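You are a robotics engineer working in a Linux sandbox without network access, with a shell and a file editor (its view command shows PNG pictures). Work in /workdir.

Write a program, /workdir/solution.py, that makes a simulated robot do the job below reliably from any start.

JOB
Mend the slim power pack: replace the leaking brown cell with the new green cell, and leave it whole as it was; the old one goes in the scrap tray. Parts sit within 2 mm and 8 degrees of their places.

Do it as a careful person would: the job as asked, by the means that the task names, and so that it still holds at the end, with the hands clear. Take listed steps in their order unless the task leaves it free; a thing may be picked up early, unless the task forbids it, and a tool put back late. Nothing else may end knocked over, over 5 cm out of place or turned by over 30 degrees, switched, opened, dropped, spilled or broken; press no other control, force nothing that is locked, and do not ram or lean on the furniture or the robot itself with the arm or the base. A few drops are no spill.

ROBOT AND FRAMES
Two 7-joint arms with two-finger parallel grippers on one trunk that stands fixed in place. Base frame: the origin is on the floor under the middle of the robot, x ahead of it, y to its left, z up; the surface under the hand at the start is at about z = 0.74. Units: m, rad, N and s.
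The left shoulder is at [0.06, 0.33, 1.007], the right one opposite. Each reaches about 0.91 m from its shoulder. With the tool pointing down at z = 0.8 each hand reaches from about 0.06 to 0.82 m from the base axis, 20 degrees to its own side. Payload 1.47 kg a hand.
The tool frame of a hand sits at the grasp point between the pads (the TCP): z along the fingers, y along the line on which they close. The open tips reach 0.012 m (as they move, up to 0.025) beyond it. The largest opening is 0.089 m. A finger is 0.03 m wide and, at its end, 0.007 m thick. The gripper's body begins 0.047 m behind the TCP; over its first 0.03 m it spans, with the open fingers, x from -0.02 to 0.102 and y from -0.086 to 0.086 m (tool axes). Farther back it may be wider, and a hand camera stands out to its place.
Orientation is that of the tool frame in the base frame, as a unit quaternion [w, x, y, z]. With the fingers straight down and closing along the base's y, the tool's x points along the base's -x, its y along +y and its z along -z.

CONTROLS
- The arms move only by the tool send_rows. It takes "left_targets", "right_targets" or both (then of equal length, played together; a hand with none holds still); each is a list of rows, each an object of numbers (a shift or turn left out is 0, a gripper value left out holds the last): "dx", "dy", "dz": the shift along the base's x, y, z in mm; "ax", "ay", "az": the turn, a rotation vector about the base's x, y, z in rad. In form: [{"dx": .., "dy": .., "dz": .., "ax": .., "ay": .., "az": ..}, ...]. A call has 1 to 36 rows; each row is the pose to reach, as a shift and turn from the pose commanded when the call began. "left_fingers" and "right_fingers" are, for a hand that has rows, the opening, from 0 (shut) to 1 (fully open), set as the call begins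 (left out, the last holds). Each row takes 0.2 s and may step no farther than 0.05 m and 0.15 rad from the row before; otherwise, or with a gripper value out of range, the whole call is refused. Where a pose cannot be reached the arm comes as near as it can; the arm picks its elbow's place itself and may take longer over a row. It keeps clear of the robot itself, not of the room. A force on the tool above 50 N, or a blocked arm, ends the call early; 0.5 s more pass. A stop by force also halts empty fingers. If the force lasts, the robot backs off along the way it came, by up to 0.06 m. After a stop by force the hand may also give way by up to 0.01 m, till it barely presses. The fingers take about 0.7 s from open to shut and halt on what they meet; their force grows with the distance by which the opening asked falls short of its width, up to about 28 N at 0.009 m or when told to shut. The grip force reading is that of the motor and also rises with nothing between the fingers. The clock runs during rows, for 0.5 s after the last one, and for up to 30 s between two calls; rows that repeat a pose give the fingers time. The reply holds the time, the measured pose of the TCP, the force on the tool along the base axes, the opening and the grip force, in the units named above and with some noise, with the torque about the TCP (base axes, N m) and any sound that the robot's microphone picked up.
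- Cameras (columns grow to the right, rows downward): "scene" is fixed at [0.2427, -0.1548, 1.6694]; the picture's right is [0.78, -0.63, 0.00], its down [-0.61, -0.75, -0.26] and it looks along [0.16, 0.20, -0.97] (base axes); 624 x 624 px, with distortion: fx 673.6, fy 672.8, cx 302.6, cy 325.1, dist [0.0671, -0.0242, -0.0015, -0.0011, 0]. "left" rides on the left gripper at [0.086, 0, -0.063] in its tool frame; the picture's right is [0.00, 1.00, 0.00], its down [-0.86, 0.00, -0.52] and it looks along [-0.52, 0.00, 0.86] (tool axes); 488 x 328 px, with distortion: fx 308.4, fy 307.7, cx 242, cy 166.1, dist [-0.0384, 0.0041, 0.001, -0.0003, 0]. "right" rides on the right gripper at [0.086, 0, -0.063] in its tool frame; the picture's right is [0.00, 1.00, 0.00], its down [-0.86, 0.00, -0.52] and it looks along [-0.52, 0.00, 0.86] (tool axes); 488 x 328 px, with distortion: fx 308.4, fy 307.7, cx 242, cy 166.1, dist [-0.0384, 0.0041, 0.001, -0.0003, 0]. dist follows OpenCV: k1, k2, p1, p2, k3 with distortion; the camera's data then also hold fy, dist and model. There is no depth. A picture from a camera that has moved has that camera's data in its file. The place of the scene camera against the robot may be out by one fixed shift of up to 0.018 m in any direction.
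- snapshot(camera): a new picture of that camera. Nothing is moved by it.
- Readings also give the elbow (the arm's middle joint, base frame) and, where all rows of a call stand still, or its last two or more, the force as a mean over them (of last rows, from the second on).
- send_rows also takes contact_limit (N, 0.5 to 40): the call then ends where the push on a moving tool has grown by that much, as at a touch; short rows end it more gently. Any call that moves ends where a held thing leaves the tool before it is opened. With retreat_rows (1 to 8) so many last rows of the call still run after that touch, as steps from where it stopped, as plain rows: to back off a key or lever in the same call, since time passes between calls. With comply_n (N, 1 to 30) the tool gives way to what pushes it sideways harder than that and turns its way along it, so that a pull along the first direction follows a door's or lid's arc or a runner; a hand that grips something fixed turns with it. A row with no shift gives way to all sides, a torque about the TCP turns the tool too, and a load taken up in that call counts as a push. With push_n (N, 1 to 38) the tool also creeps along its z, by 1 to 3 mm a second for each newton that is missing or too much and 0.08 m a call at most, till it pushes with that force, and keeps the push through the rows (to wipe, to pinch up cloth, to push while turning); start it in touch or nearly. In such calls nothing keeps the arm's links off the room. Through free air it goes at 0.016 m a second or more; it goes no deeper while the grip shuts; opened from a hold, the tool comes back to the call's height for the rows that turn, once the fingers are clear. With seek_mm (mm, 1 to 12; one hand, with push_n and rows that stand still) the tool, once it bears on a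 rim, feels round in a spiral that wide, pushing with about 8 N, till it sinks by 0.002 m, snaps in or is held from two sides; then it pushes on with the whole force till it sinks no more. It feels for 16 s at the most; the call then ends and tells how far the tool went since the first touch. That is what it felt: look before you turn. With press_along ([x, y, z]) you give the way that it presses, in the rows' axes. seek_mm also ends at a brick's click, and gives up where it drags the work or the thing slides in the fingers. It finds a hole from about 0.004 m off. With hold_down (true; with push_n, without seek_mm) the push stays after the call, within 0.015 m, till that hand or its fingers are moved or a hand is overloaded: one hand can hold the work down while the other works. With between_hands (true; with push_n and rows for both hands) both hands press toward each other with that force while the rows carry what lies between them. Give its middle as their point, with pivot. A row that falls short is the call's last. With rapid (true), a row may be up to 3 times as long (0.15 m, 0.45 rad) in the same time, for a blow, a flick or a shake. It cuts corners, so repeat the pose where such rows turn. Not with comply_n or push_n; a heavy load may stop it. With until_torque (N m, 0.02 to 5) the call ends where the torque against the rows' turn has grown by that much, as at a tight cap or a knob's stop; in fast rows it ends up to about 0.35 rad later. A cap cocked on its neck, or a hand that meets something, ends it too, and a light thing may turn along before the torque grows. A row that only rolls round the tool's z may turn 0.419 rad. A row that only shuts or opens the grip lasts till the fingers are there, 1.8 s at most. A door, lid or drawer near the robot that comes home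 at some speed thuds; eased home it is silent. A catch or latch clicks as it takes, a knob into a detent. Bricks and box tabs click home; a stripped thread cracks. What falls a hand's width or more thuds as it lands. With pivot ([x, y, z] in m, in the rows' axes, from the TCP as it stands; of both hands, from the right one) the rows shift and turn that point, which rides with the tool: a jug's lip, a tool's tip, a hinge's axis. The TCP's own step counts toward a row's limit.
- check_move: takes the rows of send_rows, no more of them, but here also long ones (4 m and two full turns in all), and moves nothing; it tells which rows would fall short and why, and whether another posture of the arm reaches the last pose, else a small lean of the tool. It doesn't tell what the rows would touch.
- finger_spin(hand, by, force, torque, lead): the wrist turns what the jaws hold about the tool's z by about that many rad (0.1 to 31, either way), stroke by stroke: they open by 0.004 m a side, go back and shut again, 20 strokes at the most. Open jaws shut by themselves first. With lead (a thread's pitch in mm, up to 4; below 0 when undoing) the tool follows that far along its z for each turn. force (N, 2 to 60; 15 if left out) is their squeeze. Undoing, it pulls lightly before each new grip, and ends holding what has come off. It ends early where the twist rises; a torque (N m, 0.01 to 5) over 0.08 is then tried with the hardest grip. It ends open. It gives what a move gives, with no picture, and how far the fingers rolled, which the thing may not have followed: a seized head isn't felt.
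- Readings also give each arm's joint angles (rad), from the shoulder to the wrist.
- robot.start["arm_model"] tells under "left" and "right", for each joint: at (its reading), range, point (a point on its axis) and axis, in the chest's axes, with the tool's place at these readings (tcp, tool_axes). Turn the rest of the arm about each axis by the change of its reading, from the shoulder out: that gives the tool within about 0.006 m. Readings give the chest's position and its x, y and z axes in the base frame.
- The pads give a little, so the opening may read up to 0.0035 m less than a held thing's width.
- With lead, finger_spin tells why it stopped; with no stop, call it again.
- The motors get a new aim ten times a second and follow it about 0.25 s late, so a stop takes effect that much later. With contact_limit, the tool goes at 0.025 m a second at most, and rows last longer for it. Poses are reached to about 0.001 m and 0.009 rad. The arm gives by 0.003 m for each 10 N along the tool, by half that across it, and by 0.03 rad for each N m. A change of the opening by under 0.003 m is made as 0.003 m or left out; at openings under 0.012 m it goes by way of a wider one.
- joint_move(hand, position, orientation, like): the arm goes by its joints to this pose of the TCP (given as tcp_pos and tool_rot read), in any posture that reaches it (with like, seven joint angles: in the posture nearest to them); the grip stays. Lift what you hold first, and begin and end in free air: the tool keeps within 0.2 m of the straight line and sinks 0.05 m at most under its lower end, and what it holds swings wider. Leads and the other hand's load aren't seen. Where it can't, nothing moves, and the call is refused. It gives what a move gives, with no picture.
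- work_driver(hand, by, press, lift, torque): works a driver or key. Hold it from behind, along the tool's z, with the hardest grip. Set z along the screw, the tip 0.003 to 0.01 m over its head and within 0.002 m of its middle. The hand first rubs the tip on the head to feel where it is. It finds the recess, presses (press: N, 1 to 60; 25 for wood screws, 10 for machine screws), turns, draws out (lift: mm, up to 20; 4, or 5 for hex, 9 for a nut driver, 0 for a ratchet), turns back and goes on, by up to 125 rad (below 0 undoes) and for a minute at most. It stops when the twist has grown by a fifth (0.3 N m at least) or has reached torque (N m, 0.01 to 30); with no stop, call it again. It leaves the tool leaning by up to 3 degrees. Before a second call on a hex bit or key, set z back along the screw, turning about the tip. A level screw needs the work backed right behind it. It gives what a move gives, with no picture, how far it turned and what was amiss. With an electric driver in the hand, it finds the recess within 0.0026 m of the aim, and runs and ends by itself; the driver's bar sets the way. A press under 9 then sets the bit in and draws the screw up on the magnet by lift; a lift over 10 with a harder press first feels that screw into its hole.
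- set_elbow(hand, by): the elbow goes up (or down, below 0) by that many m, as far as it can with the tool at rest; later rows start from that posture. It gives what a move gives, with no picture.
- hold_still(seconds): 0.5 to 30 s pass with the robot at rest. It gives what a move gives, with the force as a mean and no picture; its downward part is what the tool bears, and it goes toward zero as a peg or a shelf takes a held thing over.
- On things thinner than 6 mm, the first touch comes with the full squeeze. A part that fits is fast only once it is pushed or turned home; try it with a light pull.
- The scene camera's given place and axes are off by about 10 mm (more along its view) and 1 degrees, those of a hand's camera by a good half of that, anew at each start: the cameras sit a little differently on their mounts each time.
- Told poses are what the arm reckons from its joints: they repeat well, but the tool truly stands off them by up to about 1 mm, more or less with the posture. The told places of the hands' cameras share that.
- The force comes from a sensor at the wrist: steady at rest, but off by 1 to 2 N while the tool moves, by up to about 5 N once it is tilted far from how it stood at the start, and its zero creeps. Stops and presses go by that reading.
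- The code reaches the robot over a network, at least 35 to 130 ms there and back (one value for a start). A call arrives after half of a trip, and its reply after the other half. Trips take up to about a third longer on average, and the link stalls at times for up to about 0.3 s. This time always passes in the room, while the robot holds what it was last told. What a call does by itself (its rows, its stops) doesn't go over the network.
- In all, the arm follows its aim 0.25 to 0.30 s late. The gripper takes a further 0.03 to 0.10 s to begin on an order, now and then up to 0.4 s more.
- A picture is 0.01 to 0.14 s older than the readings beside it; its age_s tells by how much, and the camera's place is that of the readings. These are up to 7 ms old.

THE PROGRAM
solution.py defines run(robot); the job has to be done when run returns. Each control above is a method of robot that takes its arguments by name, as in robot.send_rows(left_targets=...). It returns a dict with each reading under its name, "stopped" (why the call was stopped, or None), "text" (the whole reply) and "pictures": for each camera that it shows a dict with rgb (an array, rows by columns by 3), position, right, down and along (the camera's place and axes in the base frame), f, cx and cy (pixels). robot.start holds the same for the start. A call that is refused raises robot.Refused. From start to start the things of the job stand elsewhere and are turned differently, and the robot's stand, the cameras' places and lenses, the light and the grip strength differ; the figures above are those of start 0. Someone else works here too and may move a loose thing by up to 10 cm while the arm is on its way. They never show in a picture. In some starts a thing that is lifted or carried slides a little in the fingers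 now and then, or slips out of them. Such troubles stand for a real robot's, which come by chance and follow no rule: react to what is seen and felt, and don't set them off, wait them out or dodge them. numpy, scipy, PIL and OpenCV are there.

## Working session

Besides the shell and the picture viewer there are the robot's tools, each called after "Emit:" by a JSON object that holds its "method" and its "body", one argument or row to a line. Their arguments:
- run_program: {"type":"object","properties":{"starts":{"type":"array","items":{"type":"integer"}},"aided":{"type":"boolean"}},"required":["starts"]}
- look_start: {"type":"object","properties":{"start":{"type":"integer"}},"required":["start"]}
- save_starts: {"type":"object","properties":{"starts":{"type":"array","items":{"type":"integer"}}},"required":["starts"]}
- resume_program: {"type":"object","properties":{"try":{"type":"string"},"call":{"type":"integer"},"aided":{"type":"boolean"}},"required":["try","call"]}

Start 0 reads:
t: 0.0
left_tcp_pos: [0.3896, 0.039, 1.0467]
left_tool_rot: [0.001, 0.001, 1.0, 0.0]
left_ft_force: [0.0, 0.0, 0.0]
left_torque: [0.0, 0.0, 0.0]
left_finger_gap: 0.089
left_grasp_force: 0.1
left_joint angles: [0.707, -0.136, 0.016, 1.96, 0.002, 1.316, -2.421]
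left_elbow: [0.0691, 0.3211, 1.3039]
right_tcp_pos: [0.4026, -0.3227, 1.0723]
right_tool_rot: [-0.001, 0.0, 1.0, -0.001]
right_ft_force: [0.0, 0.0, 0.0]
right_torque: [0.0, 0.0, 0.0]
right_finger_gap: 0.089
right_grasp_force: 0.0
right_joint angles: [-1.093, -0.74, 0.763, 2.149, 0.483, 1.576, 2.667]
right_elbow: [0.014, -0.1631, 1.2491]
chest position: [0.0002, 0.0001, 1.007]
chest axes: [[1.0, 0.0004, 0.0], [-0.0004, 1.0, 0.0], [0.0, 0.0, 1.0]]
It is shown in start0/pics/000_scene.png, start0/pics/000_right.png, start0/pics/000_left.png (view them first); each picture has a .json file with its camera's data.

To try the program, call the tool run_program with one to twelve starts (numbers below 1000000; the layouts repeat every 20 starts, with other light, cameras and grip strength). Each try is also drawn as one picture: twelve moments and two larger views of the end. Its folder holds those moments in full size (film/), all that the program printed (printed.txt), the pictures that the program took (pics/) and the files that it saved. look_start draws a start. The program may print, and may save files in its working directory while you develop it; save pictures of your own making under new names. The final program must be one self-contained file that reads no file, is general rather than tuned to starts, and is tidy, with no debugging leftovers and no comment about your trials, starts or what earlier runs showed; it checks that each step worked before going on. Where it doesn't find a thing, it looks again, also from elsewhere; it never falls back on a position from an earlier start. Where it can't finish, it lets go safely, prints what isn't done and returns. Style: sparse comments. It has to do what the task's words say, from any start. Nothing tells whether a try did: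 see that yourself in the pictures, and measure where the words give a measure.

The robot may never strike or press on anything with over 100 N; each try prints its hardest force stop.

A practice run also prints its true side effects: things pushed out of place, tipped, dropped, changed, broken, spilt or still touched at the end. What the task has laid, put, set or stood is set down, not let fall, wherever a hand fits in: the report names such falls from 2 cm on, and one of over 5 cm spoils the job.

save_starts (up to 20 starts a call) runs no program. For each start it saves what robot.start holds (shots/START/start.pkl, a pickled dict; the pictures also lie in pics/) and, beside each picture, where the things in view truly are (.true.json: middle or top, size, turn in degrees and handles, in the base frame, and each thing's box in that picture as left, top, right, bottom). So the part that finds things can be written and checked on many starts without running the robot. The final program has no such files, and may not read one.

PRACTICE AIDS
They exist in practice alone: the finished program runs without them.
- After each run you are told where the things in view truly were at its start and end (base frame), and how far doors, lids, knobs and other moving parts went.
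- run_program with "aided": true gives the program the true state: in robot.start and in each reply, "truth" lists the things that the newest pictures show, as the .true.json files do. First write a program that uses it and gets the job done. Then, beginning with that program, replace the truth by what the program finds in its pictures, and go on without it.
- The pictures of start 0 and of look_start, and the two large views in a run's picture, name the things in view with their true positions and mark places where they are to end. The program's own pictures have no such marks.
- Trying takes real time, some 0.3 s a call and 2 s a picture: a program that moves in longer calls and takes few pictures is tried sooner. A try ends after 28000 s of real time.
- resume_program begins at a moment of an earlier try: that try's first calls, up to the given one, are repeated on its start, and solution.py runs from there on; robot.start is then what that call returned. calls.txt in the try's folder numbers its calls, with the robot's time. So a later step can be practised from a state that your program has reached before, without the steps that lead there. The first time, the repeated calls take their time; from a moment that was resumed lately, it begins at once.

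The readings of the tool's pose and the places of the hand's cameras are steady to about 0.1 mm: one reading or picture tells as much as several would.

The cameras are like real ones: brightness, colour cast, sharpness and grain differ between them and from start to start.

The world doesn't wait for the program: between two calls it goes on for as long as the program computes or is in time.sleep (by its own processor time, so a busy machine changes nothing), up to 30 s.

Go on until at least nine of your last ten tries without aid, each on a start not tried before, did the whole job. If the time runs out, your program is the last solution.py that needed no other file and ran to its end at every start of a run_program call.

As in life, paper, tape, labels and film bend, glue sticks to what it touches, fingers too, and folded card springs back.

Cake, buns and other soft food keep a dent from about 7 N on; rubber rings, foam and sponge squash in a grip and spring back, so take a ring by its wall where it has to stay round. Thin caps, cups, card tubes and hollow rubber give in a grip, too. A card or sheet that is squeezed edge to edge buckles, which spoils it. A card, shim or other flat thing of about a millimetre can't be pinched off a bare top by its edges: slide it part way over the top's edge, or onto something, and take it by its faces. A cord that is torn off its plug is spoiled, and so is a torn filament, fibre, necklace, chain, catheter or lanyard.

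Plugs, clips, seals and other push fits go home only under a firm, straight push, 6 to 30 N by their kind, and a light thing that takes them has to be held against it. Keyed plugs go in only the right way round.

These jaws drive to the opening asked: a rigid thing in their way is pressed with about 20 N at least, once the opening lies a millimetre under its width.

```bash
cd /workdir; ls -laR . | head -50; cat start0/pics/*.json; nproc; python3 -V
```

```text
.:
total 16
drwxr-xr-x  4 agent agent 4096 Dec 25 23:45 .
drwxr-xr-x 22 root  root  4096 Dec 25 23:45 ..
drwxr-xr-x  2 agent agent 4096 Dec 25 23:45 pics
drwxr-xr-x  3 agent agent 4096 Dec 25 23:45 start0

./pics:
total 8
drwxr-xr-x 2 agent agent 4096 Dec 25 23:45 .
drwxr-xr-x 4 agent agent 4096 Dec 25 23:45 ..

./start0:
total 12
drwxr-xr-x 3 agent agent 4096 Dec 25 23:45 .
drwxr-xr-x 4 agent agent 4096 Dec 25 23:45 ..
drwxr-xr-x 2 agent agent 4096 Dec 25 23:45 pics

./start0/pics:
total 1032
drwxr-xr-x 2 agent agent   4096 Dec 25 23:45 .
drwxr-xr-x 3 agent agent   4096 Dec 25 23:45 ..
-rw-r--r-- 1 agent agent    270 Jan  1  1970 000_left.json
-rw-r--r-- 1 agent agent 198070 Jan  1  1970 000_left.png
-rw-r--r-- 1 agent agent    275 Jan  1  1970 000_right.json
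-rw-r--r-- 1 agent agent 228692 Jan  1  1970 000_right.png
-rw-r--r-- 1 agent agent    278 Jan  1  1970 000_scene.json
-rw-r--r-- 1 agent agent 605276 Jan  1  1970 000_scene.png
{"position": [0.3029, 0.0402, 1.1098], "right": [0.0016, 1.0, 0.0009], "down": [0.8551, -0.0019, 0.5185], "along": [0.5185, 0.0, -0.8551], "f": 308.4, "cx": 242.0, "cy": 166.1, "fy": 307.7, "dist": [-0.0384, 0.0041, 0.001, -0.0003, 0], "model": "radial", "age_s": 0.047}{"position": [0.3163, -0.323, 1.1351], "right": [-0.0002, 1.0, -0.0003], "down": [0.8564, 0.0003, 0.5164], "along": [0.5164, -0.0002, -0.8564], "f": 308.4, "cx": 242.0, "cy": 166.1, "fy": 307.7, "dist": [-0.0384, 0.0041, 0.001, -0.0003, 0], "model": "radial", "age_s": 0.023}{"position": [0.2427, -0.1548, 1.6694], "right": [0.7786, -0.6275, 0.0], "down": [-0.6063, -0.7522, -0.258], "along": [0.1619, 0.2009, -0.9661], "f": 673.6, "cx": 302.6, "cy": 325.1, "fy": 672.8, "dist": [0.0671, -0.0242, -0.0015, -0.0011, 0], "model": "radial", "age_s": 0.059}2
Python 3.13.15
```

View /workdir/start0/pics/000_scene.png

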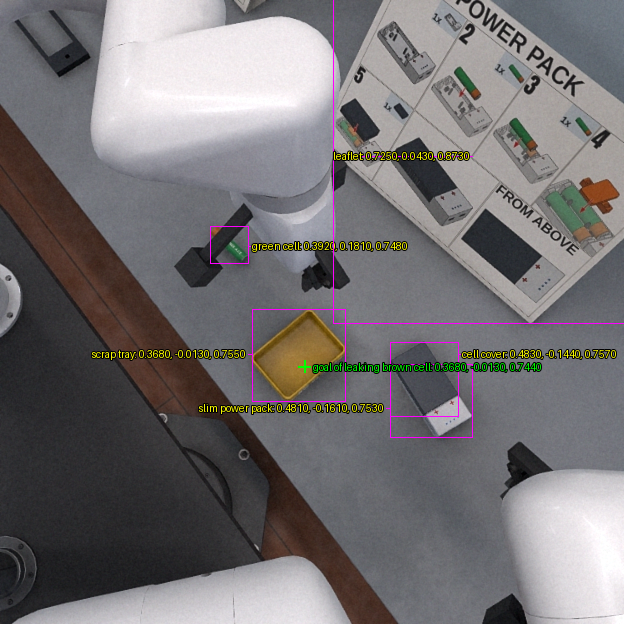

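View /workdir/start0/pics/000_right.png

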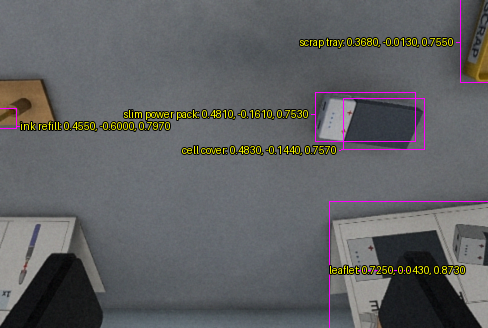

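View /workdir/start0/pics/000_left.png

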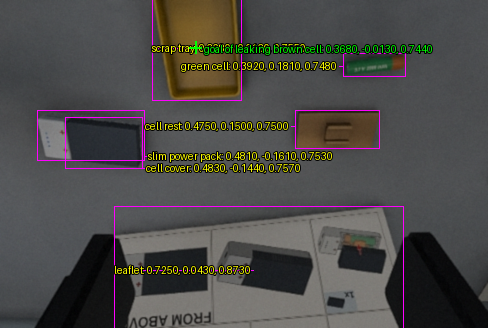

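```bash
cd /workdir; python3 -c "
from PIL import Image
im=Image.open('start0/pics/000_scene.png').crop((320,0,624,330)).resize((1216,1320),Image.LANCZOS).rotate(35,expand=True,resample=Image.BICUBIC)
im.save('/tmp/a.png')"
```

```text
(no output)
```

View /tmp/a.png

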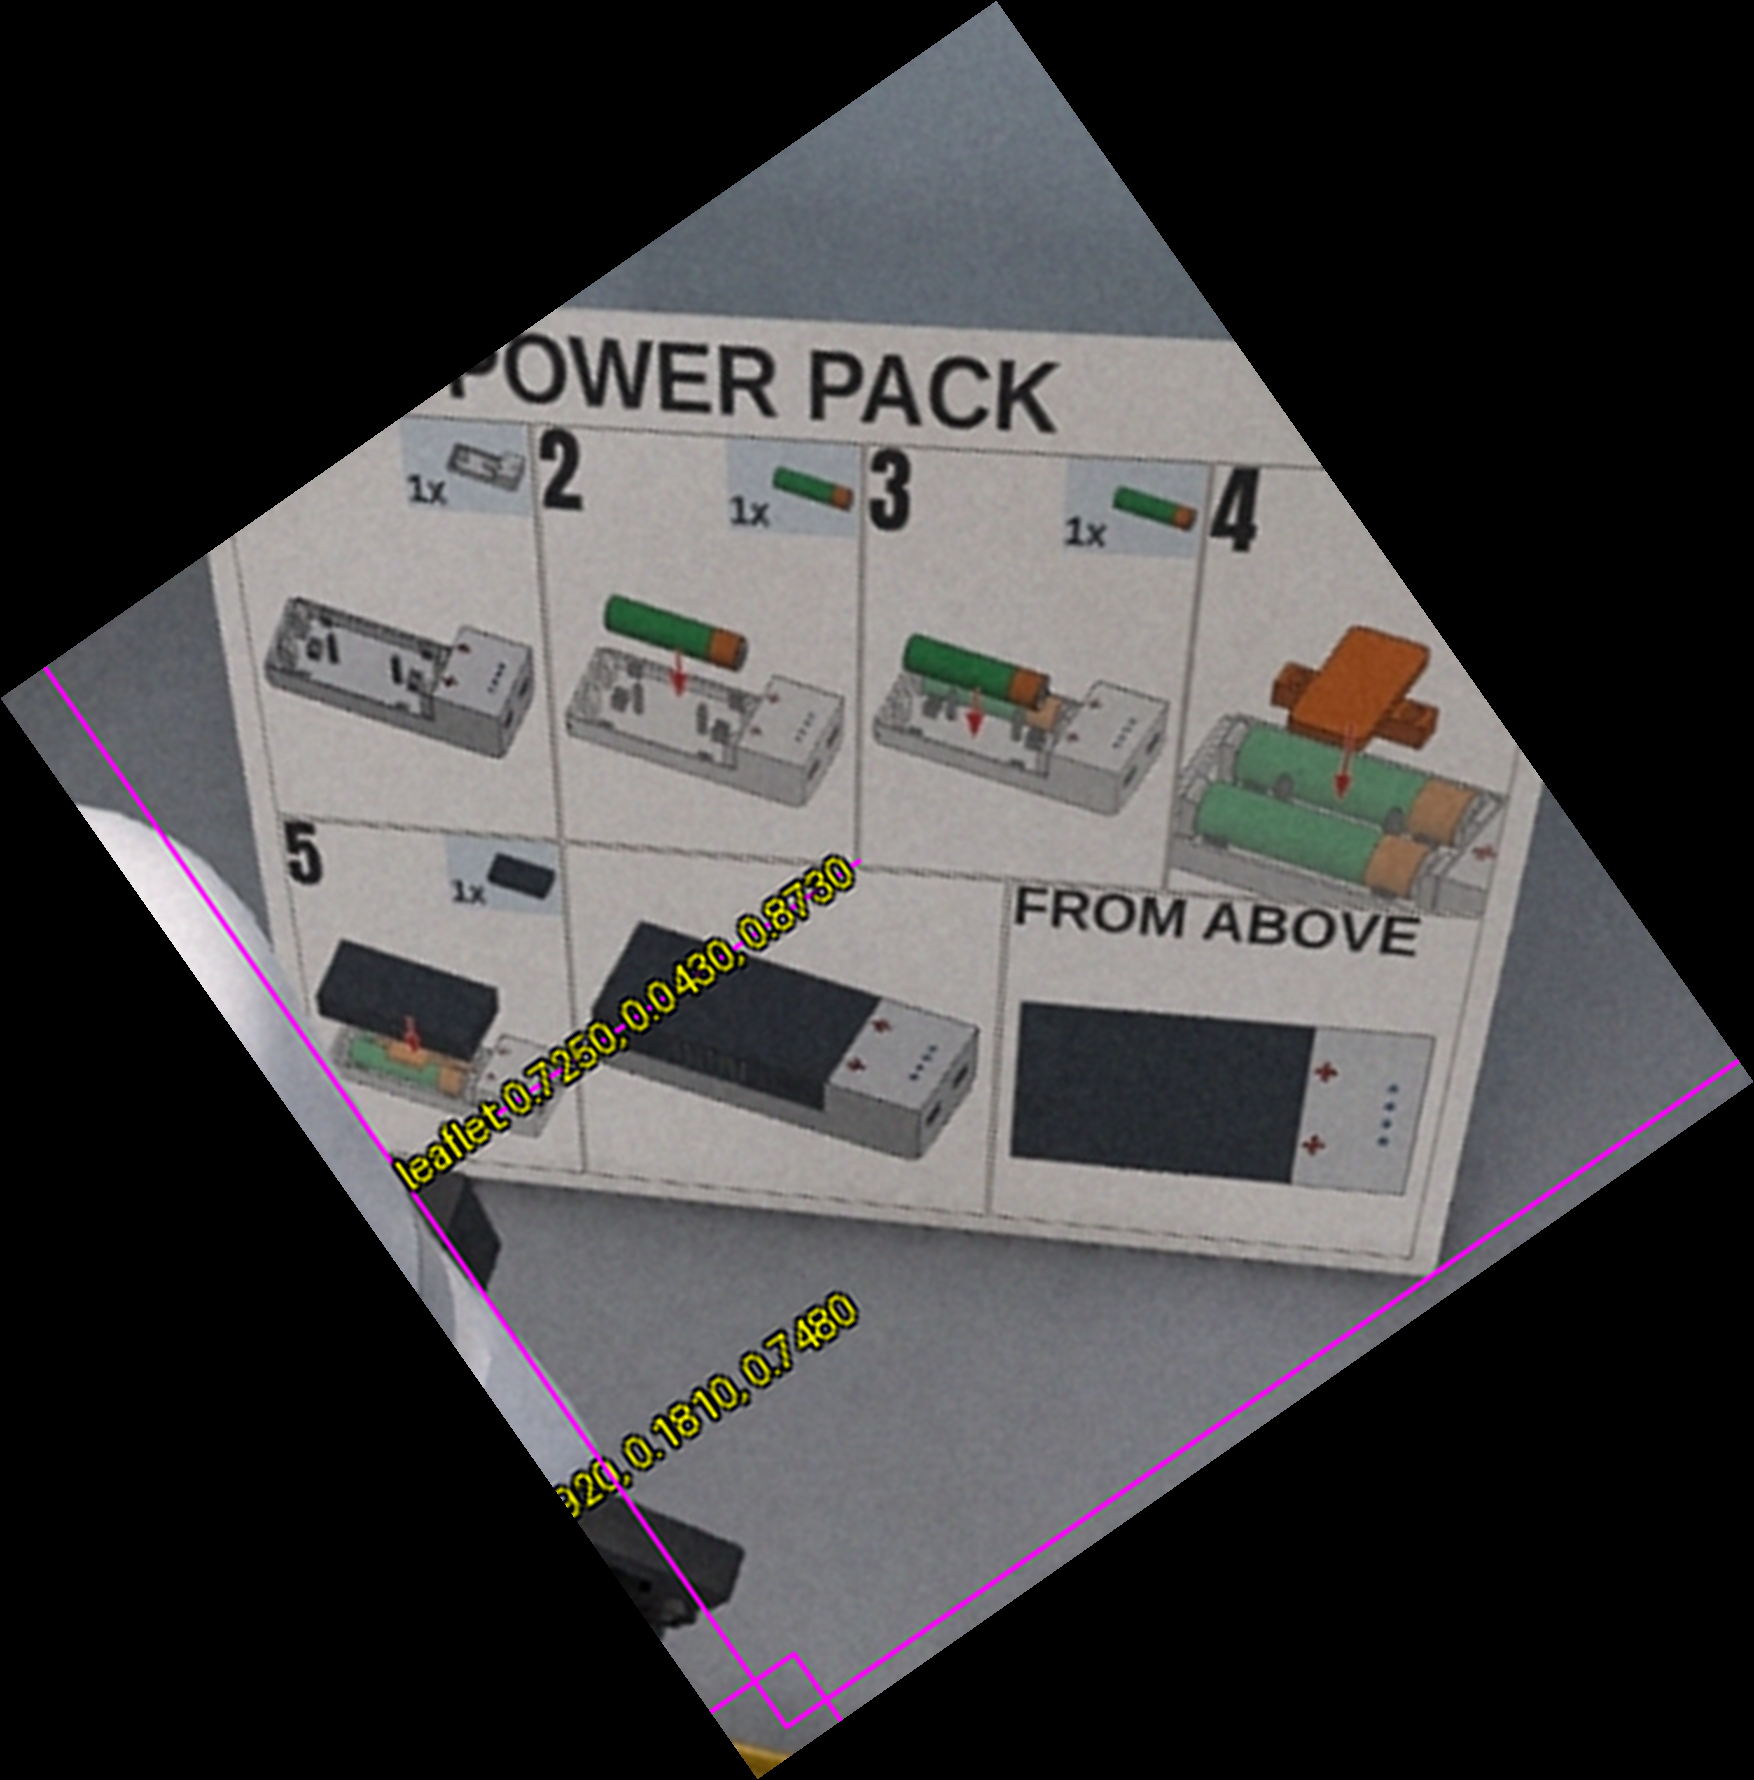

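Emit:
{"method": "save_starts", "body": {
  "starts": [0,1,2,3,4,5,6,7,8,9,10,11,12,13,14,15,16,17,18,19]
}}

```text
shots/0: start.pkl, pics/000_scene.true.json, pics/000_right.true.json, pics/000_left.true.json
shots/1: start.pkl, pics/000_scene.true.json, pics/000_right.true.json, pics/000_left.true.json
shots/2: start.pkl, pics/000_scene.true.json, pics/000_right.true.json, pics/000_left.true.json
shots/3: start.pkl, pics/000_scene.true.json, pics/000_right.true.json, pics/000_left.true.json
shots/4: start.pkl, pics/000_scene.true.json, pics/000_right.true.json, pics/000_left.true.json
shots/5: start.pkl, pics/000_scene.true.json, pics/000_right.true.json, pics/000_left.true.json
shots/6: start.pkl, pics/000_scene.true.json, pics/000_right.true.json, pics/000_left.true.json
shots/7: start.pkl, pics/000_scene.true.json, pics/000_right.true.json, pics/000_left.true.json
shots/8: start.pkl, pics/000_scene.true.json, pics/000_right.true.json, pics/000_left.true.json
shots/9: start.pkl, pics/000_scene.true.json, pics/000_right.true.json, pics/000_left.true.json
shots/10: start.pkl, pics/000_scene.true.json, pics/000_right.true.json, pics/000_left.true.json
shots/11: start.pkl, pics/000_scene.true.json, pics/000_right.true.json, pics/000_left.true.json
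shots/12: start.pkl, pics/000_scene.true.json, pics/000_right.true.json, pics/000_left.true.json
shots/13: start.pkl, pics/000_scene.true.json, pics/000_right.true.json, pics/000_left.true.json
shots/14: start.pkl, pics/000_scene.true.json, pics/000_right.true.json, pics/000_left.true.json
shots/15: start.pkl, pics/000_scene.true.json, pics/000_right.true.json, pics/000_left.true.json
shots/16: start.pkl, pics/000_scene.true.json, pics/000_right.true.json, pics/000_left.true.json
shots/17: start.pkl, pics/000_scene.true.json, pics/000_right.true.json, pics/000_left.true.json
shots/18: start.pkl, pics/000_scene.true.json, pics/000_right.true.json, pics/000_left.true.json
shots/19: start.pkl, pics/000_scene.true.json, pics/000_right.true.json, pics/000_left.true.json
```

```bash
cd /workdir; cat shots/0/pics/000_scene.true.json; echo; cat shots/0/pics/000_left.true.json; echo; cat shots/0/pics/000_right.true.json; echo; python3 -c "
import pickle
d=pickle.load(open('shots/0/start.pkl','rb'))
for k,v in d.items():
    if k=='pictures':
        for c,p in v.items(): print(c,{a:(b if a!='rgb' else b.shape) for a,b in p.items()})
    else: print(k,repr(v))
"
```

```text
{"time_s": 0.0, "things": [{"name": "slim power pack", "centre": [0.481, -0.161, 0.753], "size": [0.12, 0.054, 0.027], "yaw": -98.0, "tilt": 0, "foot_top_z": [0.74, 0.767], "box": [390, 364, 472, 437]}, {"name": "green cell", "centre": [0.392, 0.181, 0.748], "size": [0.065, 0.016, 0.016], "yaw": 97.0, "tilt": 0, "foot_top_z": [0.74, 0.756], "box": [210, 226, 248, 263]}, {"name": "cell cover", "centre": [0.483, -0.144, 0.757], "size": [0.086, 0.054, 0.02], "yaw": -98.0, "tilt": 0, "foot_top_z": [0.747, 0.767], "box": [390, 342, 458, 416]}, {"name": "w scrap", "top": [0.368, -0.013, 0.744], "size": [0.104, 0.074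], "yaw": 3.0}, {"name": "scrap tray", "centre": [0.368, -0.013, 0.755], "size": [0.11, 0.08, 0.03], "yaw": 3.0, "tilt": 0, "foot_top_z": [0.74, 0.77], "box": [252, 309, 345, 401]}, {"name": "cell rest", "centre": [0.475, 0.15, 0.75], "size": [0.1, 0.05, 0.02], "yaw": -90.0, "tilt": 0, "foot_top_z": [0.74, 0.759]}, {"name": "leaflet", "centre": [0.725, 0.043, 0.873], "size": [0.42, 0.193, 0.265], "yaw": -82.0, "tilt": 0, "foot_top_z": [0.74, 1.005], "box": [333, -5, 633, 323]}, {"name": "ink refill", "centre": [0.455, -0.6, 0.797], "size": [0.006, 0.006, 0.098], "yaw": -90.0, "tilt": 0, "foot_top_z": [0.748, 0.846]}]}
{"time_s": 0.0, "things": [{"name": "slim power pack", "centre": [0.481, -0.161, 0.753], "size": [0.12, 0.054, 0.027], "yaw": -98.0, "tilt": 0, "foot_top_z": [0.74, 0.767], "box": [37, 110, 144, 160]}, {"name": "green cell", "centre": [0.392, 0.181, 0.748], "size": [0.065, 0.016, 0.016], "yaw": 97.0, "tilt": 0, "foot_top_z": [0.74, 0.756], "box": [343, 53, 405, 76]}, {"name": "cell cover", "centre": [0.483, -0.144, 0.757], "size": [0.086, 0.054, 0.02], "yaw": -98.0, "tilt": 0, "foot_top_z": [0.747, 0.767], "box": [65, 117, 142, 168]}, {"name": "w scrap", "top": [0.368, -0.013, 0.744], "size": [0.104, 0.074], "yaw": 3.0}, {"name": "scrap tray", "centre": [0.368, -0.013, 0.755], "size": [0.11, 0.08, 0.03], "yaw": 3.0, "tilt": 0, "foot_top_z": [0.74, 0.77], "box": [152, -5, 241, 100]}, {"name": "cell rest", "centre": [0.475, 0.15, 0.75], "size": [0.1, 0.05, 0.02], "yaw": -90.0, "tilt": 0, "foot_top_z": [0.74, 0.759], "box": [295, 110, 379, 148]}, {"name": "leaflet", "centre": [0.725, 0.043, 0.873], "size": [0.42, 0.193, 0.265], "yaw": -82.0, "tilt": 0, "foot_top_z": [0.74, 1.005], "box": [114, 206, 403, 337]}, {"name": "ink refill", "centre": [0.455, -0.6, 0.797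], "size": [0.006, 0.006, 0.098], "yaw": -90.0, "tilt": 0, "foot_top_z": [0.748, 0.846]}]}
{"time_s": 0.0, "things": [{"name": "slim power pack", "centre": [0.481, -0.161, 0.753], "size": [0.12, 0.054, 0.027], "yaw": -98.0, "tilt": 0, "foot_top_z": [0.74, 0.767], "box": [315, 92, 415, 141]}, {"name": "green cell", "centre": [0.392, 0.181, 0.748], "size": [0.065, 0.016, 0.016], "yaw": 97.0, "tilt": 0, "foot_top_z": [0.74, 0.756]}, {"name": "cell cover", "centre": [0.483, -0.144, 0.757], "size": [0.086, 0.054, 0.02], "yaw": -98.0, "tilt": 0, "foot_top_z": [0.747, 0.767], "box": [343, 98, 424, 149]}, {"name": "w scrap", "top": [0.368, -0.013, 0.744], "size": [0.104, 0.074], "yaw": 3.0}, {"name": "scrap tray", "centre": [0.368, -0.013, 0.755], "size": [0.11, 0.08, 0.03], "yaw": 3.0, "tilt": 0, "foot_top_z": [0.74, 0.77], "box": [460, -2, 494, 82]}, {"name": "cell rest", "centre": [0.475, 0.15, 0.75], "size": [0.1, 0.05, 0.02], "yaw": -90.0, "tilt": 0, "foot_top_z": [0.74, 0.759]}, {"name": "leaflet", "centre": [0.725, 0.043, 0.873], "size": [0.42, 0.193, 0.265], "yaw": -82.0, "tilt": 0, "foot_top_z": [0.74, 1.005], "box": [329, 201, 495, 338]}, {"name": "ink refill", "centre": [0.455, -0.6, 0.797], "size": [0.006, 0.006, 0.098], "yaw": -90.0, "tilt": 0, "foot_top_z": [0.748, 0.846], "box": [-11, 108, 16, 128]}]}
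stopped None
text 't: 0.0\nleft_tcp_pos: [0.3896, 0.039, 1.0467]\nleft_tool_rot: [0.001, 0.001, 1.0, 0.0]\nleft_ft_force: [0.0, 0.0, 0.0]\nleft_torque: [0.0, 0.0, 0.0]\nleft_finger_gap: 0.089\nleft_grasp_force: 0.1\nleft_joint angles: [0.707, -0.136, 0.016, 1.96, 0.002, 1.316, -2.421]\nleft_elbow: [0.0691, 0.3211, 1.3039]\nright_tcp_pos: [0.4026, -0.3227, 1.0723]\nright_tool_rot: [-0.001, 0.0, 1.0, -0.001]\nright_ft_force: [0.0, 0.0, 0.0]\nright_torque: [0.0, 0.0, 0.0]\nright_finger_gap: 0.089\nright_grasp_force: 0.0\nright_joint angles: [-1.093, -0.74, 0.763, 2.149, 0.483, 1.576, 2.667]\nright_elbow: [0.014, -0.1631, 1.2491]\nchest position: [0.0002, 0.0001, 1.007]\nchest axes: [[1.0, 0.0004, 0.0], [-0.0004, 1.0, 0.0], [0.0, 0.0, 1.0]]'
t 0.0
left_tcp_pos [0.3896, 0.039, 1.0467]
left_tool_rot [0.001, 0.001, 1.0, 0.0]
left_ft_force [0.0, 0.0, 0.0]
left_torque [0.0, 0.0, 0.0]
left_finger_gap 0.089
left_grasp_force 0.1
left_joint angles [0.707, -0.136, 0.016, 1.96, 0.002, 1.316, -2.421]
left_elbow [0.0691, 0.3211, 1.3039]
right_tcp_pos [0.4026, -0.3227, 1.0723]
right_tool_rot [-0.001, 0.0, 1.0, -0.001]
right_ft_force [0.0, 0.0, 0.0]
right_torque [0.0, 0.0, 0.0]
right_finger_gap 0.089
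right_grasp_force 0.0
right_joint angles [-1.093, -0.74, 0.763, 2.149, 0.483, 1.576, 2.667]
right_elbow [0.014, -0.1631, 1.2491]
chest position [0.0002, 0.0001, 1.007]
chest axes [[1.0, 0.0004, 0.0], [-0.0004, 1.0, 0.0], [0.0, 0.0, 1.0]]
scene {'position': array([ 0.2427, -0.1548,  1.6694]), 'right': array([ 0.7786, -0.6275,  0.    ]), 'down': array([-0.6063, -0.7522, -0.258 ]), 'along': array([ 0.1619,  0.2009, -0.9661]), 'f': 673.6, 'cx': 302.6, 'cy': 325.1, 'fy': 672.8, 'dist': array([ 0.0671, -0.0242, -0.0015, -0.0011,  0.    ]), 'model': 'radial', 'age_s': 0.059, 'rgb': (624, 624, 3)}
right {'position': array([ 0.3163, -0.323 ,  1.1351]), 'right': array([-2.e-04,  1.e+00, -3.e-04]), 'down': array([8.564e-01, 3.000e-04, 5.164e-01]), 'along': array([ 5.164e-01, -2.000e-04, -8.564e-01]), 'f': 308.4, 'cx': 242.0, 'cy': 166.1, 'fy': 307.7, 'dist': array([-0.0384,  0.0041,  0.001 , -0.0003,  0.    ]), 'model': 'radial', 'age_s': 0.023, 'rgb': (328, 488, 3)}
left {'position': array([0.3029, 0.0402, 1.1098]), 'right': array([1.6e-03, 1.0e+00, 9.0e-04]), 'down': array([ 0.8551, -0.0019,  0.5185]), 'along': array([ 0.5185,  0.    , -0.8551]), 'f': 308.4, 'cx': 242.0, 'cy': 166.1, 'fy': 307.7, 'dist': array([-0.0384,  0.0041,  0.001 , -0.0003,  0.    ]), 'model': 'radial', 'age_s': 0.047, 'rgb': (328, 488, 3)}
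arm_model {'left': {'at': [0.70773, -0.13544, 0.01518, 1.96018, 0.00105, 1.31598, -2.42095], 'range': [[-3.05433, 3.05433], [-2.02458, 2.05949], [-3.05433, 3.05433], [-0.05236, 3.15905], [-3.05433, 3.05433], [-1.65806, 3.10669], [-3.05433, 3.05433]], 'point': [[0.06, 0.33, 0.0], [0.06, 0.33, 0.0], [0.0299, 0.3557, 0.2903], [0.0689, 0.3213, 0.2974], [0.3322, 0.0892, 0.2864], [0.3322, 0.0892, 0.2864], [0.3893, 0.0389, 0.1895]], 'axis': [[0.0, 0.0, -1.0], [0.6501, 0.7599, 0.0], [0.1026, -0.0878, -0.9908], [0.6615, 0.75, 0.0021], [-0.7263, 0.6399, 0.2511], [0.6613, 0.7501, 0.0011], [-0.0015, -0.0001, 1.0]], 'slides': [False, False, False, False, False, False, False], 'tcp': [0.3896, 0.0389, 0.0397], 'tool_axes': [[-1.0, 0.0018, -0.0015], [0.0018, 1.0, 0.0001], [0.0015, 0.0001, -1.0]]}, 'right': {'at': [-1.09327, -0.7395, 0.76341, 2.1485, 0.48311, 1.57568, 2.66616], 'range': [[-3.05433, 3.05433], [-2.02458, 2.05949], [-3.05433, 3.05433], [-0.05236, 3.15905], [-3.05433, 3.05433], [-1.65806, 3.10669], [-3.05433, 3.05433]], 'point': [[0.06, -0.33, 0.0], [0.06, -0.33, 0.0], [-0.0307, -0.1546, 0.2165], [0.0144, -0.1629, 0.242], [0.3351, -0.2874, 0.3121], [0.3351, -0.2874, 0.3121], [0.4026, -0.3223, 0.2151]], 'axis': [[0.0, 0.0, 1.0], [0.8882, 0.4595, 0.0], [-0.3097, 0.5985, 0.7389], [0.407, 0.7857, -0.4659], [0.889, -0.4579, 0.0044], [0.4579, 0.889, -0.0015], [-0.0011, -0.0011, -1.0]], 'slides': [False, False, False, False, False, False, False], 'tcp': [0.4024, -0.3225, 0.0653], 'tool_axes': [[-1.0, 0.0001, 0.0011], [0.0001, 1.0, -0.0011], [-0.0011, -0.0011, -1.0]]}}
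```

```bash
cd /workdir; python3 -c "
from PIL import Image
for k in range(0,20,10):
  W=Image.new('RGB',(5*400,2*400))
  for i in range(10):
    W.paste(Image.open(f'shots/{k+i}/pics/000_scene.png').resize((400,400),Image.LANCZOS),((i%5)*400,(i//5)*400))
  W.save(f'/tmp/s{k}.png')
"
```

```text
(no output)
```

View /tmp/s0.png

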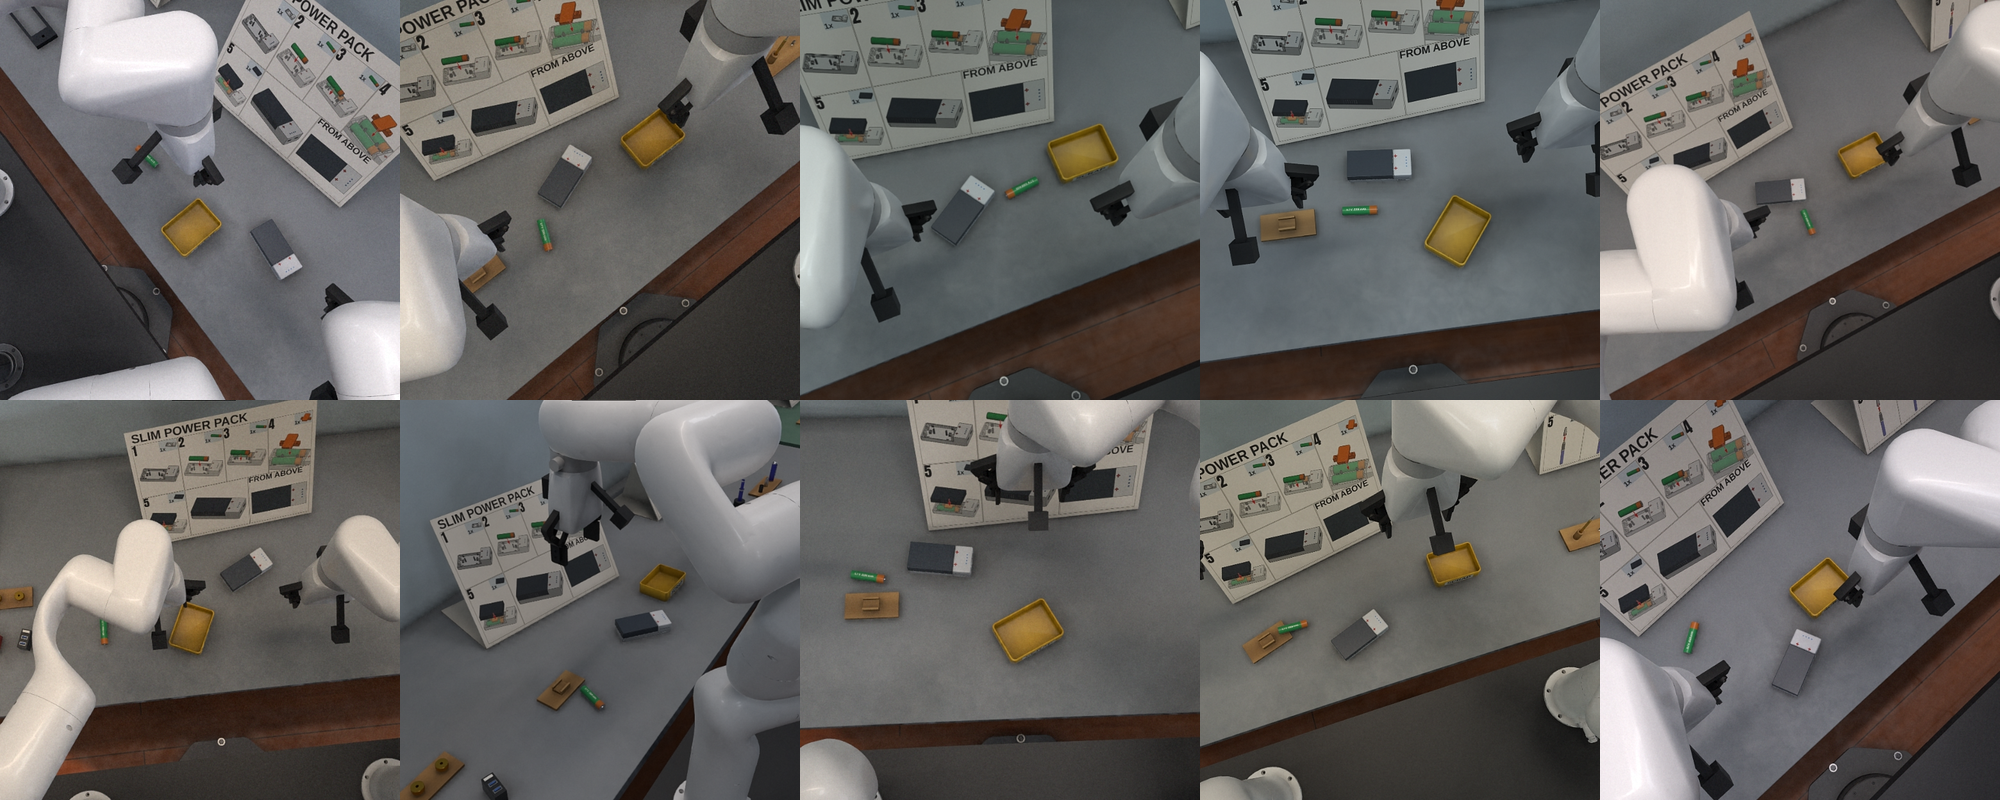

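View /tmp/s10.png

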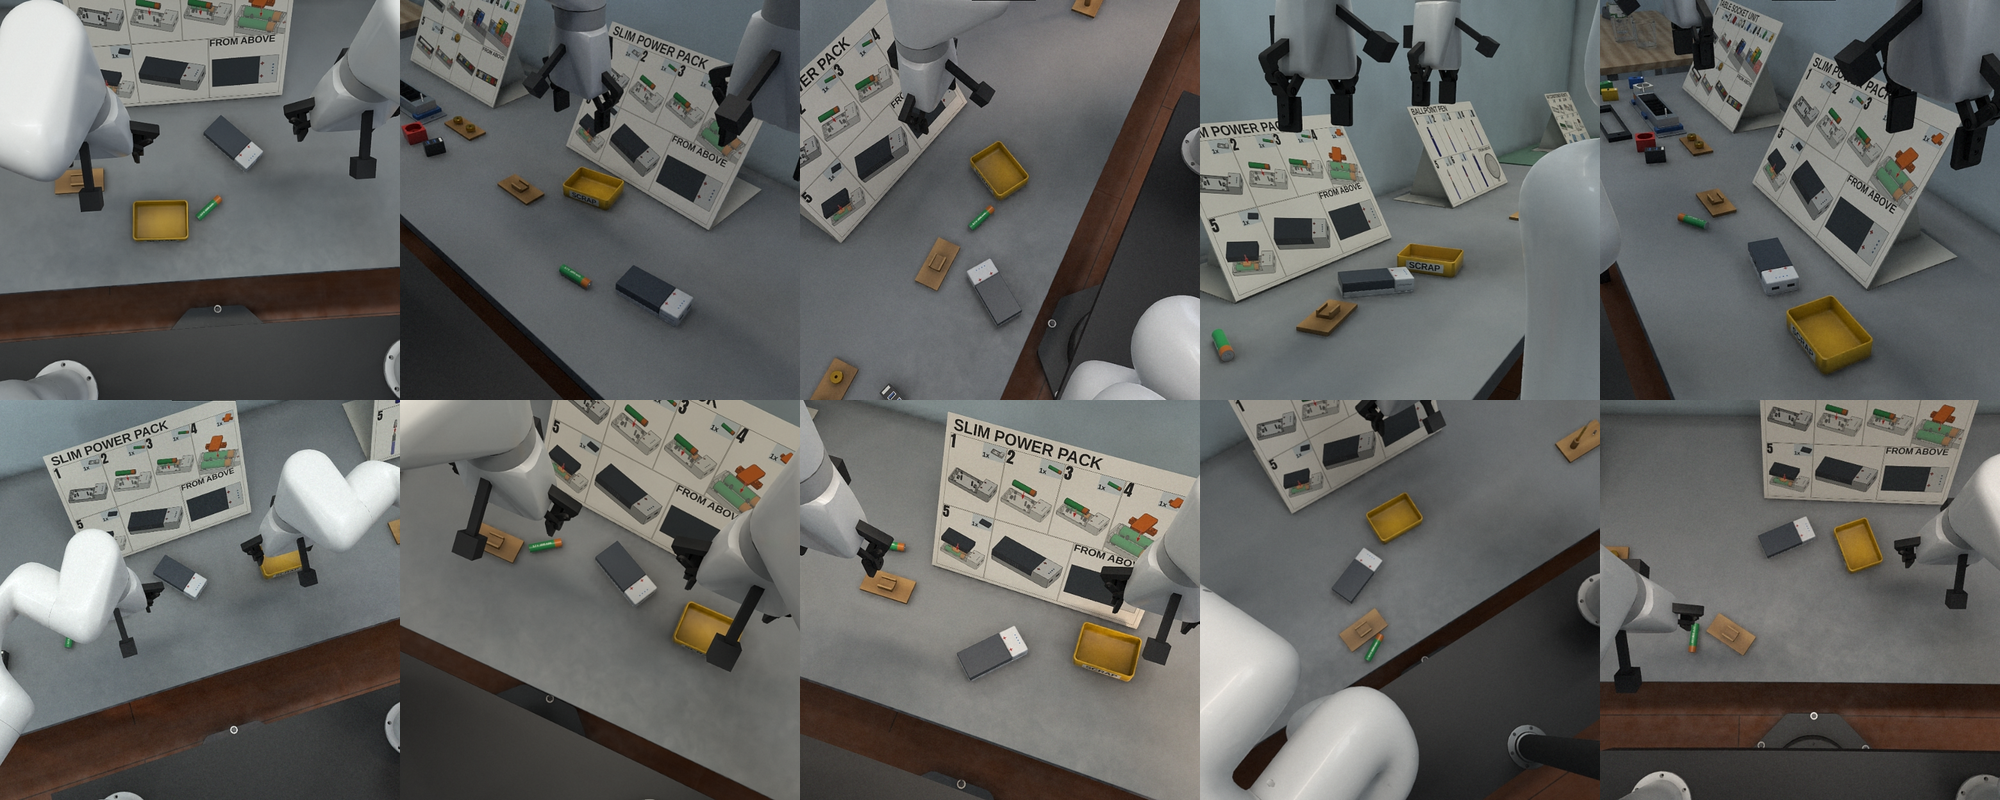

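```bash
cd /workdir; python3 -c "
import json,pickle
names=set()
for s in range(20):
    T={}
    for c in ['scene','left','right']:
        for t in json.load(open(f'shots/{s}/pics/000_{c}.true.json'))['things']: T[t['name']]=t
    d=pickle.load(open(f'shots/{s}/start.pkl','rb'))
    o=f'{s:2d} '
    for n in ['slim power pack','green cell','scrap tray','cell rest','leaflet']:
        t=T.get(n)
        o+=f\"| {n.split()[-1][:4]} {t['centre'][0]:.3f} {t['centre'][1]:6.3f} {t['centre'][2]:.3f} {t['yaw']:4.0f} \" if t else '| none '
    print(o)
    print('     ',d['left_tcp_pos'],d['left_tool_rot'],d['right_tcp_pos'],d['right_tool_rot'],d['chest position'],[ (n,T[n].get('centre',T[n].get('top'))[:2]) for n in T if n not in ['slim power pack','green cell','scrap tray','cell rest','leaflet','w scrap','cell cover']], d['pictures']['left']['f'],d['pictures']['left']['rgb'].shape)
"
```

```text
 0 | pack 0.481 -0.161 0.753  -98 | cell 0.392  0.181 0.748   97 | tray 0.368 -0.013 0.755    3 | rest 0.475  0.150 0.750  -90 | leaf 0.725  0.043 0.873  -82 
      [0.3896, 0.039, 1.0467] [0.001, 0.001, 1.0, 0.0] [0.4026, -0.3227, 1.0723] [-0.001, 0.0, 1.0, -0.001] [0.0002, 0.0001, 1.007] [('ink refill', [0.455, -0.6])] 308.4 (328, 488, 3)
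 1 | pack 0.523 -0.052 0.753  -70 | cell 0.454  0.053 0.748  158 | tray 0.475 -0.240 0.755  -90 | rest 0.475  0.200 0.750  -90 | leaf 0.733 -0.064 0.873 -102 
      [0.4343, 0.1601, 1.0229] [0.0, -0.001, 1.0, 0.0] [0.4068, -0.2189, 1.0864] [0.0, -0.002, 1.0, -0.001] [0.0001, -0.0001, 1.0073] [('black charging insert', [0.425, 0.455]), ('brass thumb nut', [0.535, 0.468]), ('nut board', [0.535, 0.495]), ('ink refill', [0.455, -0.55])] 308.4 (328, 488, 3)
 2 | pack 0.552 -0.049 0.753  -56 | cell 0.556 -0.163 0.748   97 | tray 0.575 -0.290 0.755  -90 | rest 0.575  0.150 0.750  -90 | leaf 0.788 -0.079 0.873  -99 
      [0.4839, 0.0767, 0.9886] [0.0, -0.001, 1.0, 0.0] [0.3968, -0.2383, 1.0901] [0.001, 0.0, 1.0, 0.0] [-0.0, -0.0, 1.007] [] 308.4 (328, 488, 3)
 3 | pack 0.568  0.020 0.753  -96 | cell 0.485  0.066 0.748  -95 | tray 0.419 -0.104 0.755  -38 | rest 0.475  0.200 0.750  -90 | leaf 0.757  0.015 0.873  -84 
      [0.4263, 0.1802, 1.0018] [0.0, 0.0, 1.0, 0.0] [0.4534, -0.2271, 0.9974] [0.0, 0.0, 1.0, 0.0] [0.0003, -0.0, 1.007] [('black charging insert', [0.425, 0.455]), ('brass thumb nut', [0.535, 0.468]), ('nut board', [0.535, 0.495])] 308.4 (328, 488, 3)
 4 | pack 0.538  0.036 0.753 -112 | cell 0.441  0.011 0.748  174 | tray 0.525 -0.190 0.755  -90 | rest 0.525  0.250 0.750  -90 | leaf 0.753  0.149 0.873  -84 
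      [0.4254, 0.1819, 1.0659] [0.0, 0.0, 1.0, 0.0] [0.4298, -0.1719, 1.0669] [0.0, 0.0, 1.0, 0.0] [-0.0002, -0.0, 1.007] [('ink refill', [0.505, -0.5])] 308.4 (328, 488, 3)
 5 | pack 0.594 -0.083 0.753  -62 | cell 0.478  0.274 0.748  180 | tray 0.461  0.065 0.755  -25 | rest 0.525  0.200 0.750  -90 | leaf 0.804 -0.048 0.873  -84 
      [0.4455, 0.1251, 1.0601] [-0.002, -0.002, 1.0, 0.001] [0.4275, -0.1762, 1.0397] [0.0, 0.0, 1.0, -0.001] [0.0001, -0.0001, 1.0071] [] 308.4 (328, 488, 3)
 6 | pack 0.382 -0.013 0.753 -128 | cell 0.357  0.236 0.748  161 | tray 0.425 -0.190 0.755  -90 | rest 0.425  0.250 0.750  -90 | leaf 0.683  0.015 0.873 -103 
      [0.4203, 0.1944, 1.0627] [0.001, 0.0, 1.0, 0.0] [0.4108, -0.2126, 1.0647] [0.0, -0.001, 1.0, -0.002] [-0.0001, -0.0002, 1.0071] [('ink refill', [0.405, -0.5]), ('black charging insert', [0.375, 0.505]), ('refill board', [0.405, -0.53])] 308.4 (328, 488, 3)
 7 | pack 0.510  0.170 0.753  -97 | cell 0.482  0.308 0.748 -102 | tray 0.361  0.011 0.755  -63 | rest 0.425  0.300 0.750  -90 | leaf 0.689 -0.008 0.873  -86 
      [0.4837, 0.4203, 1.008] [0.0, -0.001, 1.0, 0.0] [0.5161, 0.0135, 0.9858] [-0.001, 0.0, 1.0, 0.0] [0.0002, -0.0001, 1.007] [('brass thumb nut', [0.485, 0.622]), ('nut board', [0.485, 0.595])] 308.4 (328, 488, 3)
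 8 | pack 0.328  0.067 0.753  -69 | cell 0.392  0.204 0.754  -88 | tray 0.425 -0.190 0.755  -90 | rest 0.379  0.266 0.750  -71 | leaf 0.627  0.136 0.873  -78 
      [0.448, 0.3429, 1.0066] [-0.001, 0.0, 1.0, 0.0] [0.3862, -0.0664, 1.0887] [0.0, 0.0, 1.0, 0.0] [0.0, 0.0, 1.007] [('black charging insert', [0.375, 0.505]), ('brass thumb nut', [0.485, 0.572]), ('nut board', [0.485, 0.545]), ('red mains insert', [0.375, 0.59])] 308.4 (328, 488, 3)
 9 | pack 0.443 -0.051 0.753  -65 | cell 0.621  0.073 0.748  -53 | tray 0.525 -0.190 0.755  -90 | rest 0.525  0.250 0.750  -90 | leaf 0.808 -0.050 0.873  -85 
      [0.4391, 0.1456, 1.0483] [0.0, 0.0, 1.0, 0.0] [0.4227, -0.1882, 1.0133] [0.0, -0.001, 1.0, 0.0] [-0.0001, -0.0001, 1.0069] [('refill board', [0.505, -0.53])] 308.4 (328, 488, 3)
10 | pack 0.534 -0.025 0.753 -137 | cell 0.399  0.036 0.748  -50 | tray 0.376  0.135 0.755  -92 | rest 0.475  0.300 0.750  -90 | leaf 0.736  0.069 0.873  -89 
      [0.418, 0.1981, 1.0364] [0.0, -0.001, 1.0, 0.0] [0.4407, -0.1419, 1.0253] [0.0, 0.0, 1.0, 0.0] [0.0001, 0.0001, 1.0071] [('refill board', [0.455, -0.48])] 308.4 (328, 488, 3)
11 | pack 0.393 -0.096 0.753  -82 | cell 0.332  0.031 0.748  -84 | tray 0.529  0.182 0.755  -74 | rest 0.425  0.300 0.750  -90 | leaf 0.703  0.145 0.873  -91 
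      [0.4448, 0.1289, 0.9904] [0.0, -0.001, 1.0, 0.0] [0.413, -0.2085, 1.0884] [0.0, 0.0, 1.0, 0.0] [0.0, -0.0001, 1.0071] [('ink refill', [0.405, -0.45]), ('refill board', [0.405, -0.48]), ('refill spring', [0.405, -0.51])] 308.4 (328, 488, 3)
12 | pack 0.349  0.156 0.753  -34 | cell 0.440  0.025 0.748 -109 | tray 0.452 -0.086 0.755  151 | rest 0.475  0.150 0.750  -90 | leaf 0.727 -0.029 0.873 -100 
      [0.2625, 0.6761, 1.0772] [0.002, -0.001, 1.0, 0.0] [0.5484, -0.0238, 1.0205] [0.0, 0.0, 1.0, 0.0] [-0.0002, 0.0, 1.0069] [('red mains insert', [0.425, 0.49]), ('black charging insert', [0.425, 0.405])] 308.4 (328, 488, 3)
13 | pack 0.467 -0.014 0.753 -134 | cell 0.523  0.261 0.748  150 | tray 0.439 -0.157 0.755 -168 | rest 0.464  0.118 0.750  -78 | leaf 0.700 -0.062 0.873  -93 
      [0.4288, 0.1737, 1.038] [-0.001, -0.002, 1.0, 0.0] [0.4376, -0.1514, 1.0526] [0.001, 0.0, 1.0, 0.0] [-0.0001, -0.0, 1.0069] [('black charging insert', [0.375, 0.405]), ('brass thumb nut', [0.485, 0.472]), ('nut board', [0.485, 0.445])] 308.4 (328, 488, 3)
14 | pack 0.427 -0.109 0.753 -100 | cell 0.359  0.095 0.748  122 | tray 0.425 -0.290 0.755  -90 | rest 0.425  0.150 0.750  -90 | leaf 0.627 -0.012 0.873  -89 
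      [0.3829, 0.0783, 1.0634] [0.0, 0.001, 1.0, 0.0] [0.4636, -0.3991, 1.0835] [0.001, 0.001, 1.0, 0.0] [0.0002, 0.0, 1.0071] [('ink refill', [0.405, -0.6]), ('refill board', [0.405, -0.63]), ('refill spring', [0.405, -0.66]), ('black charging insert', [0.375, 0.405])] 308.4 (328, 488, 3)
15 | pack 0.549  0.057 0.753 -140 | cell 0.493  0.342 0.748  -23 | tray 0.525 -0.190 0.755  -90 | rest 0.525  0.250 0.750  -90 | leaf 0.749  0.053 0.873  -87 
      [0.4184, 0.1972, 1.0262] [0.0, 0.001, 1.0, 0.0] [0.4453, -0.1261, 1.0247] [0.0, 0.0, 1.0, 0.0] [-0.0001, -0.0, 1.007] [('black charging insert', [0.475, 0.505])] 308.4 (328, 488, 3)
16 | pack 0.468 -0.108 0.753 -117 | cell 0.459  0.058 0.748  -53 | tray 0.425 -0.290 0.755  -90 | rest 0.425  0.150 0.750  -90 | leaf 0.653 -0.083 0.873  -96 
      [0.3908, 0.0294, 1.0561] [0.0, -0.001, 1.0, 0.0] [0.3884, -0.2524, 1.0808] [0.0, 0.0, 1.0, 0.0] [-0.0002, -0.0001, 1.007] [] 308.4 (328, 488, 3)
17 | pack 0.405 -0.042 0.753  -44 | cell 0.559  0.232 0.748  -80 | tray 0.475 -0.240 0.755  -90 | rest 0.475  0.200 0.750  -90 | leaf 0.640 -0.076 0.873  -91 
      [0.3629, 0.1468, 1.0871] [0.0, 0.0, 1.0, 0.0] [0.4591, -0.2606, 0.9923] [0.0, 0.0, 1.0, 0.001] [0.0, 0.0001, 1.0067] [('refill board', [0.455, -0.58])] 308.4 (328, 488, 3)
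18 | pack 0.404  0.108 0.753  -68 | cell 0.246  0.162 0.748  -61 | tray 0.476 -0.036 0.755   89 | rest 0.292  0.161 0.750  -85 | leaf 0.714 -0.053 0.873  -90 
      [0.4908, 0.4317, 1.0735] [0.0, 0.0, 1.0, 0.0] [0.5329, -0.0863, 1.0311] [0.0, -0.001, 1.0, 0.0] [-0.0001, 0.0001, 1.007] [('brass thumb nut', [0.485, 0.572]), ('nut board', [0.485, 0.545])] 308.4 (328, 488, 3)
19 | pack 0.631  0.079 0.753  -66 | cell 0.399  0.281 0.748  176 | tray 0.611 -0.082 0.755 -160 | rest 0.409  0.200 0.750 -123 | leaf 0.820 -0.080 0.873  -92 
      [0.3809, 0.263, 1.0777] [0.0, -0.001, 1.0, 0.0] [0.509, -0.1865, 0.9805] [0.0, 0.0, 1.0, 0.0] [0.0001, -0.0002, 1.0071] [('black charging insert', [0.475, 0.455]), ('brass thumb nut', [0.585, 0.468]), ('red mains insert', [0.475, 0.54])] 308.4 (328, 488, 3)
```

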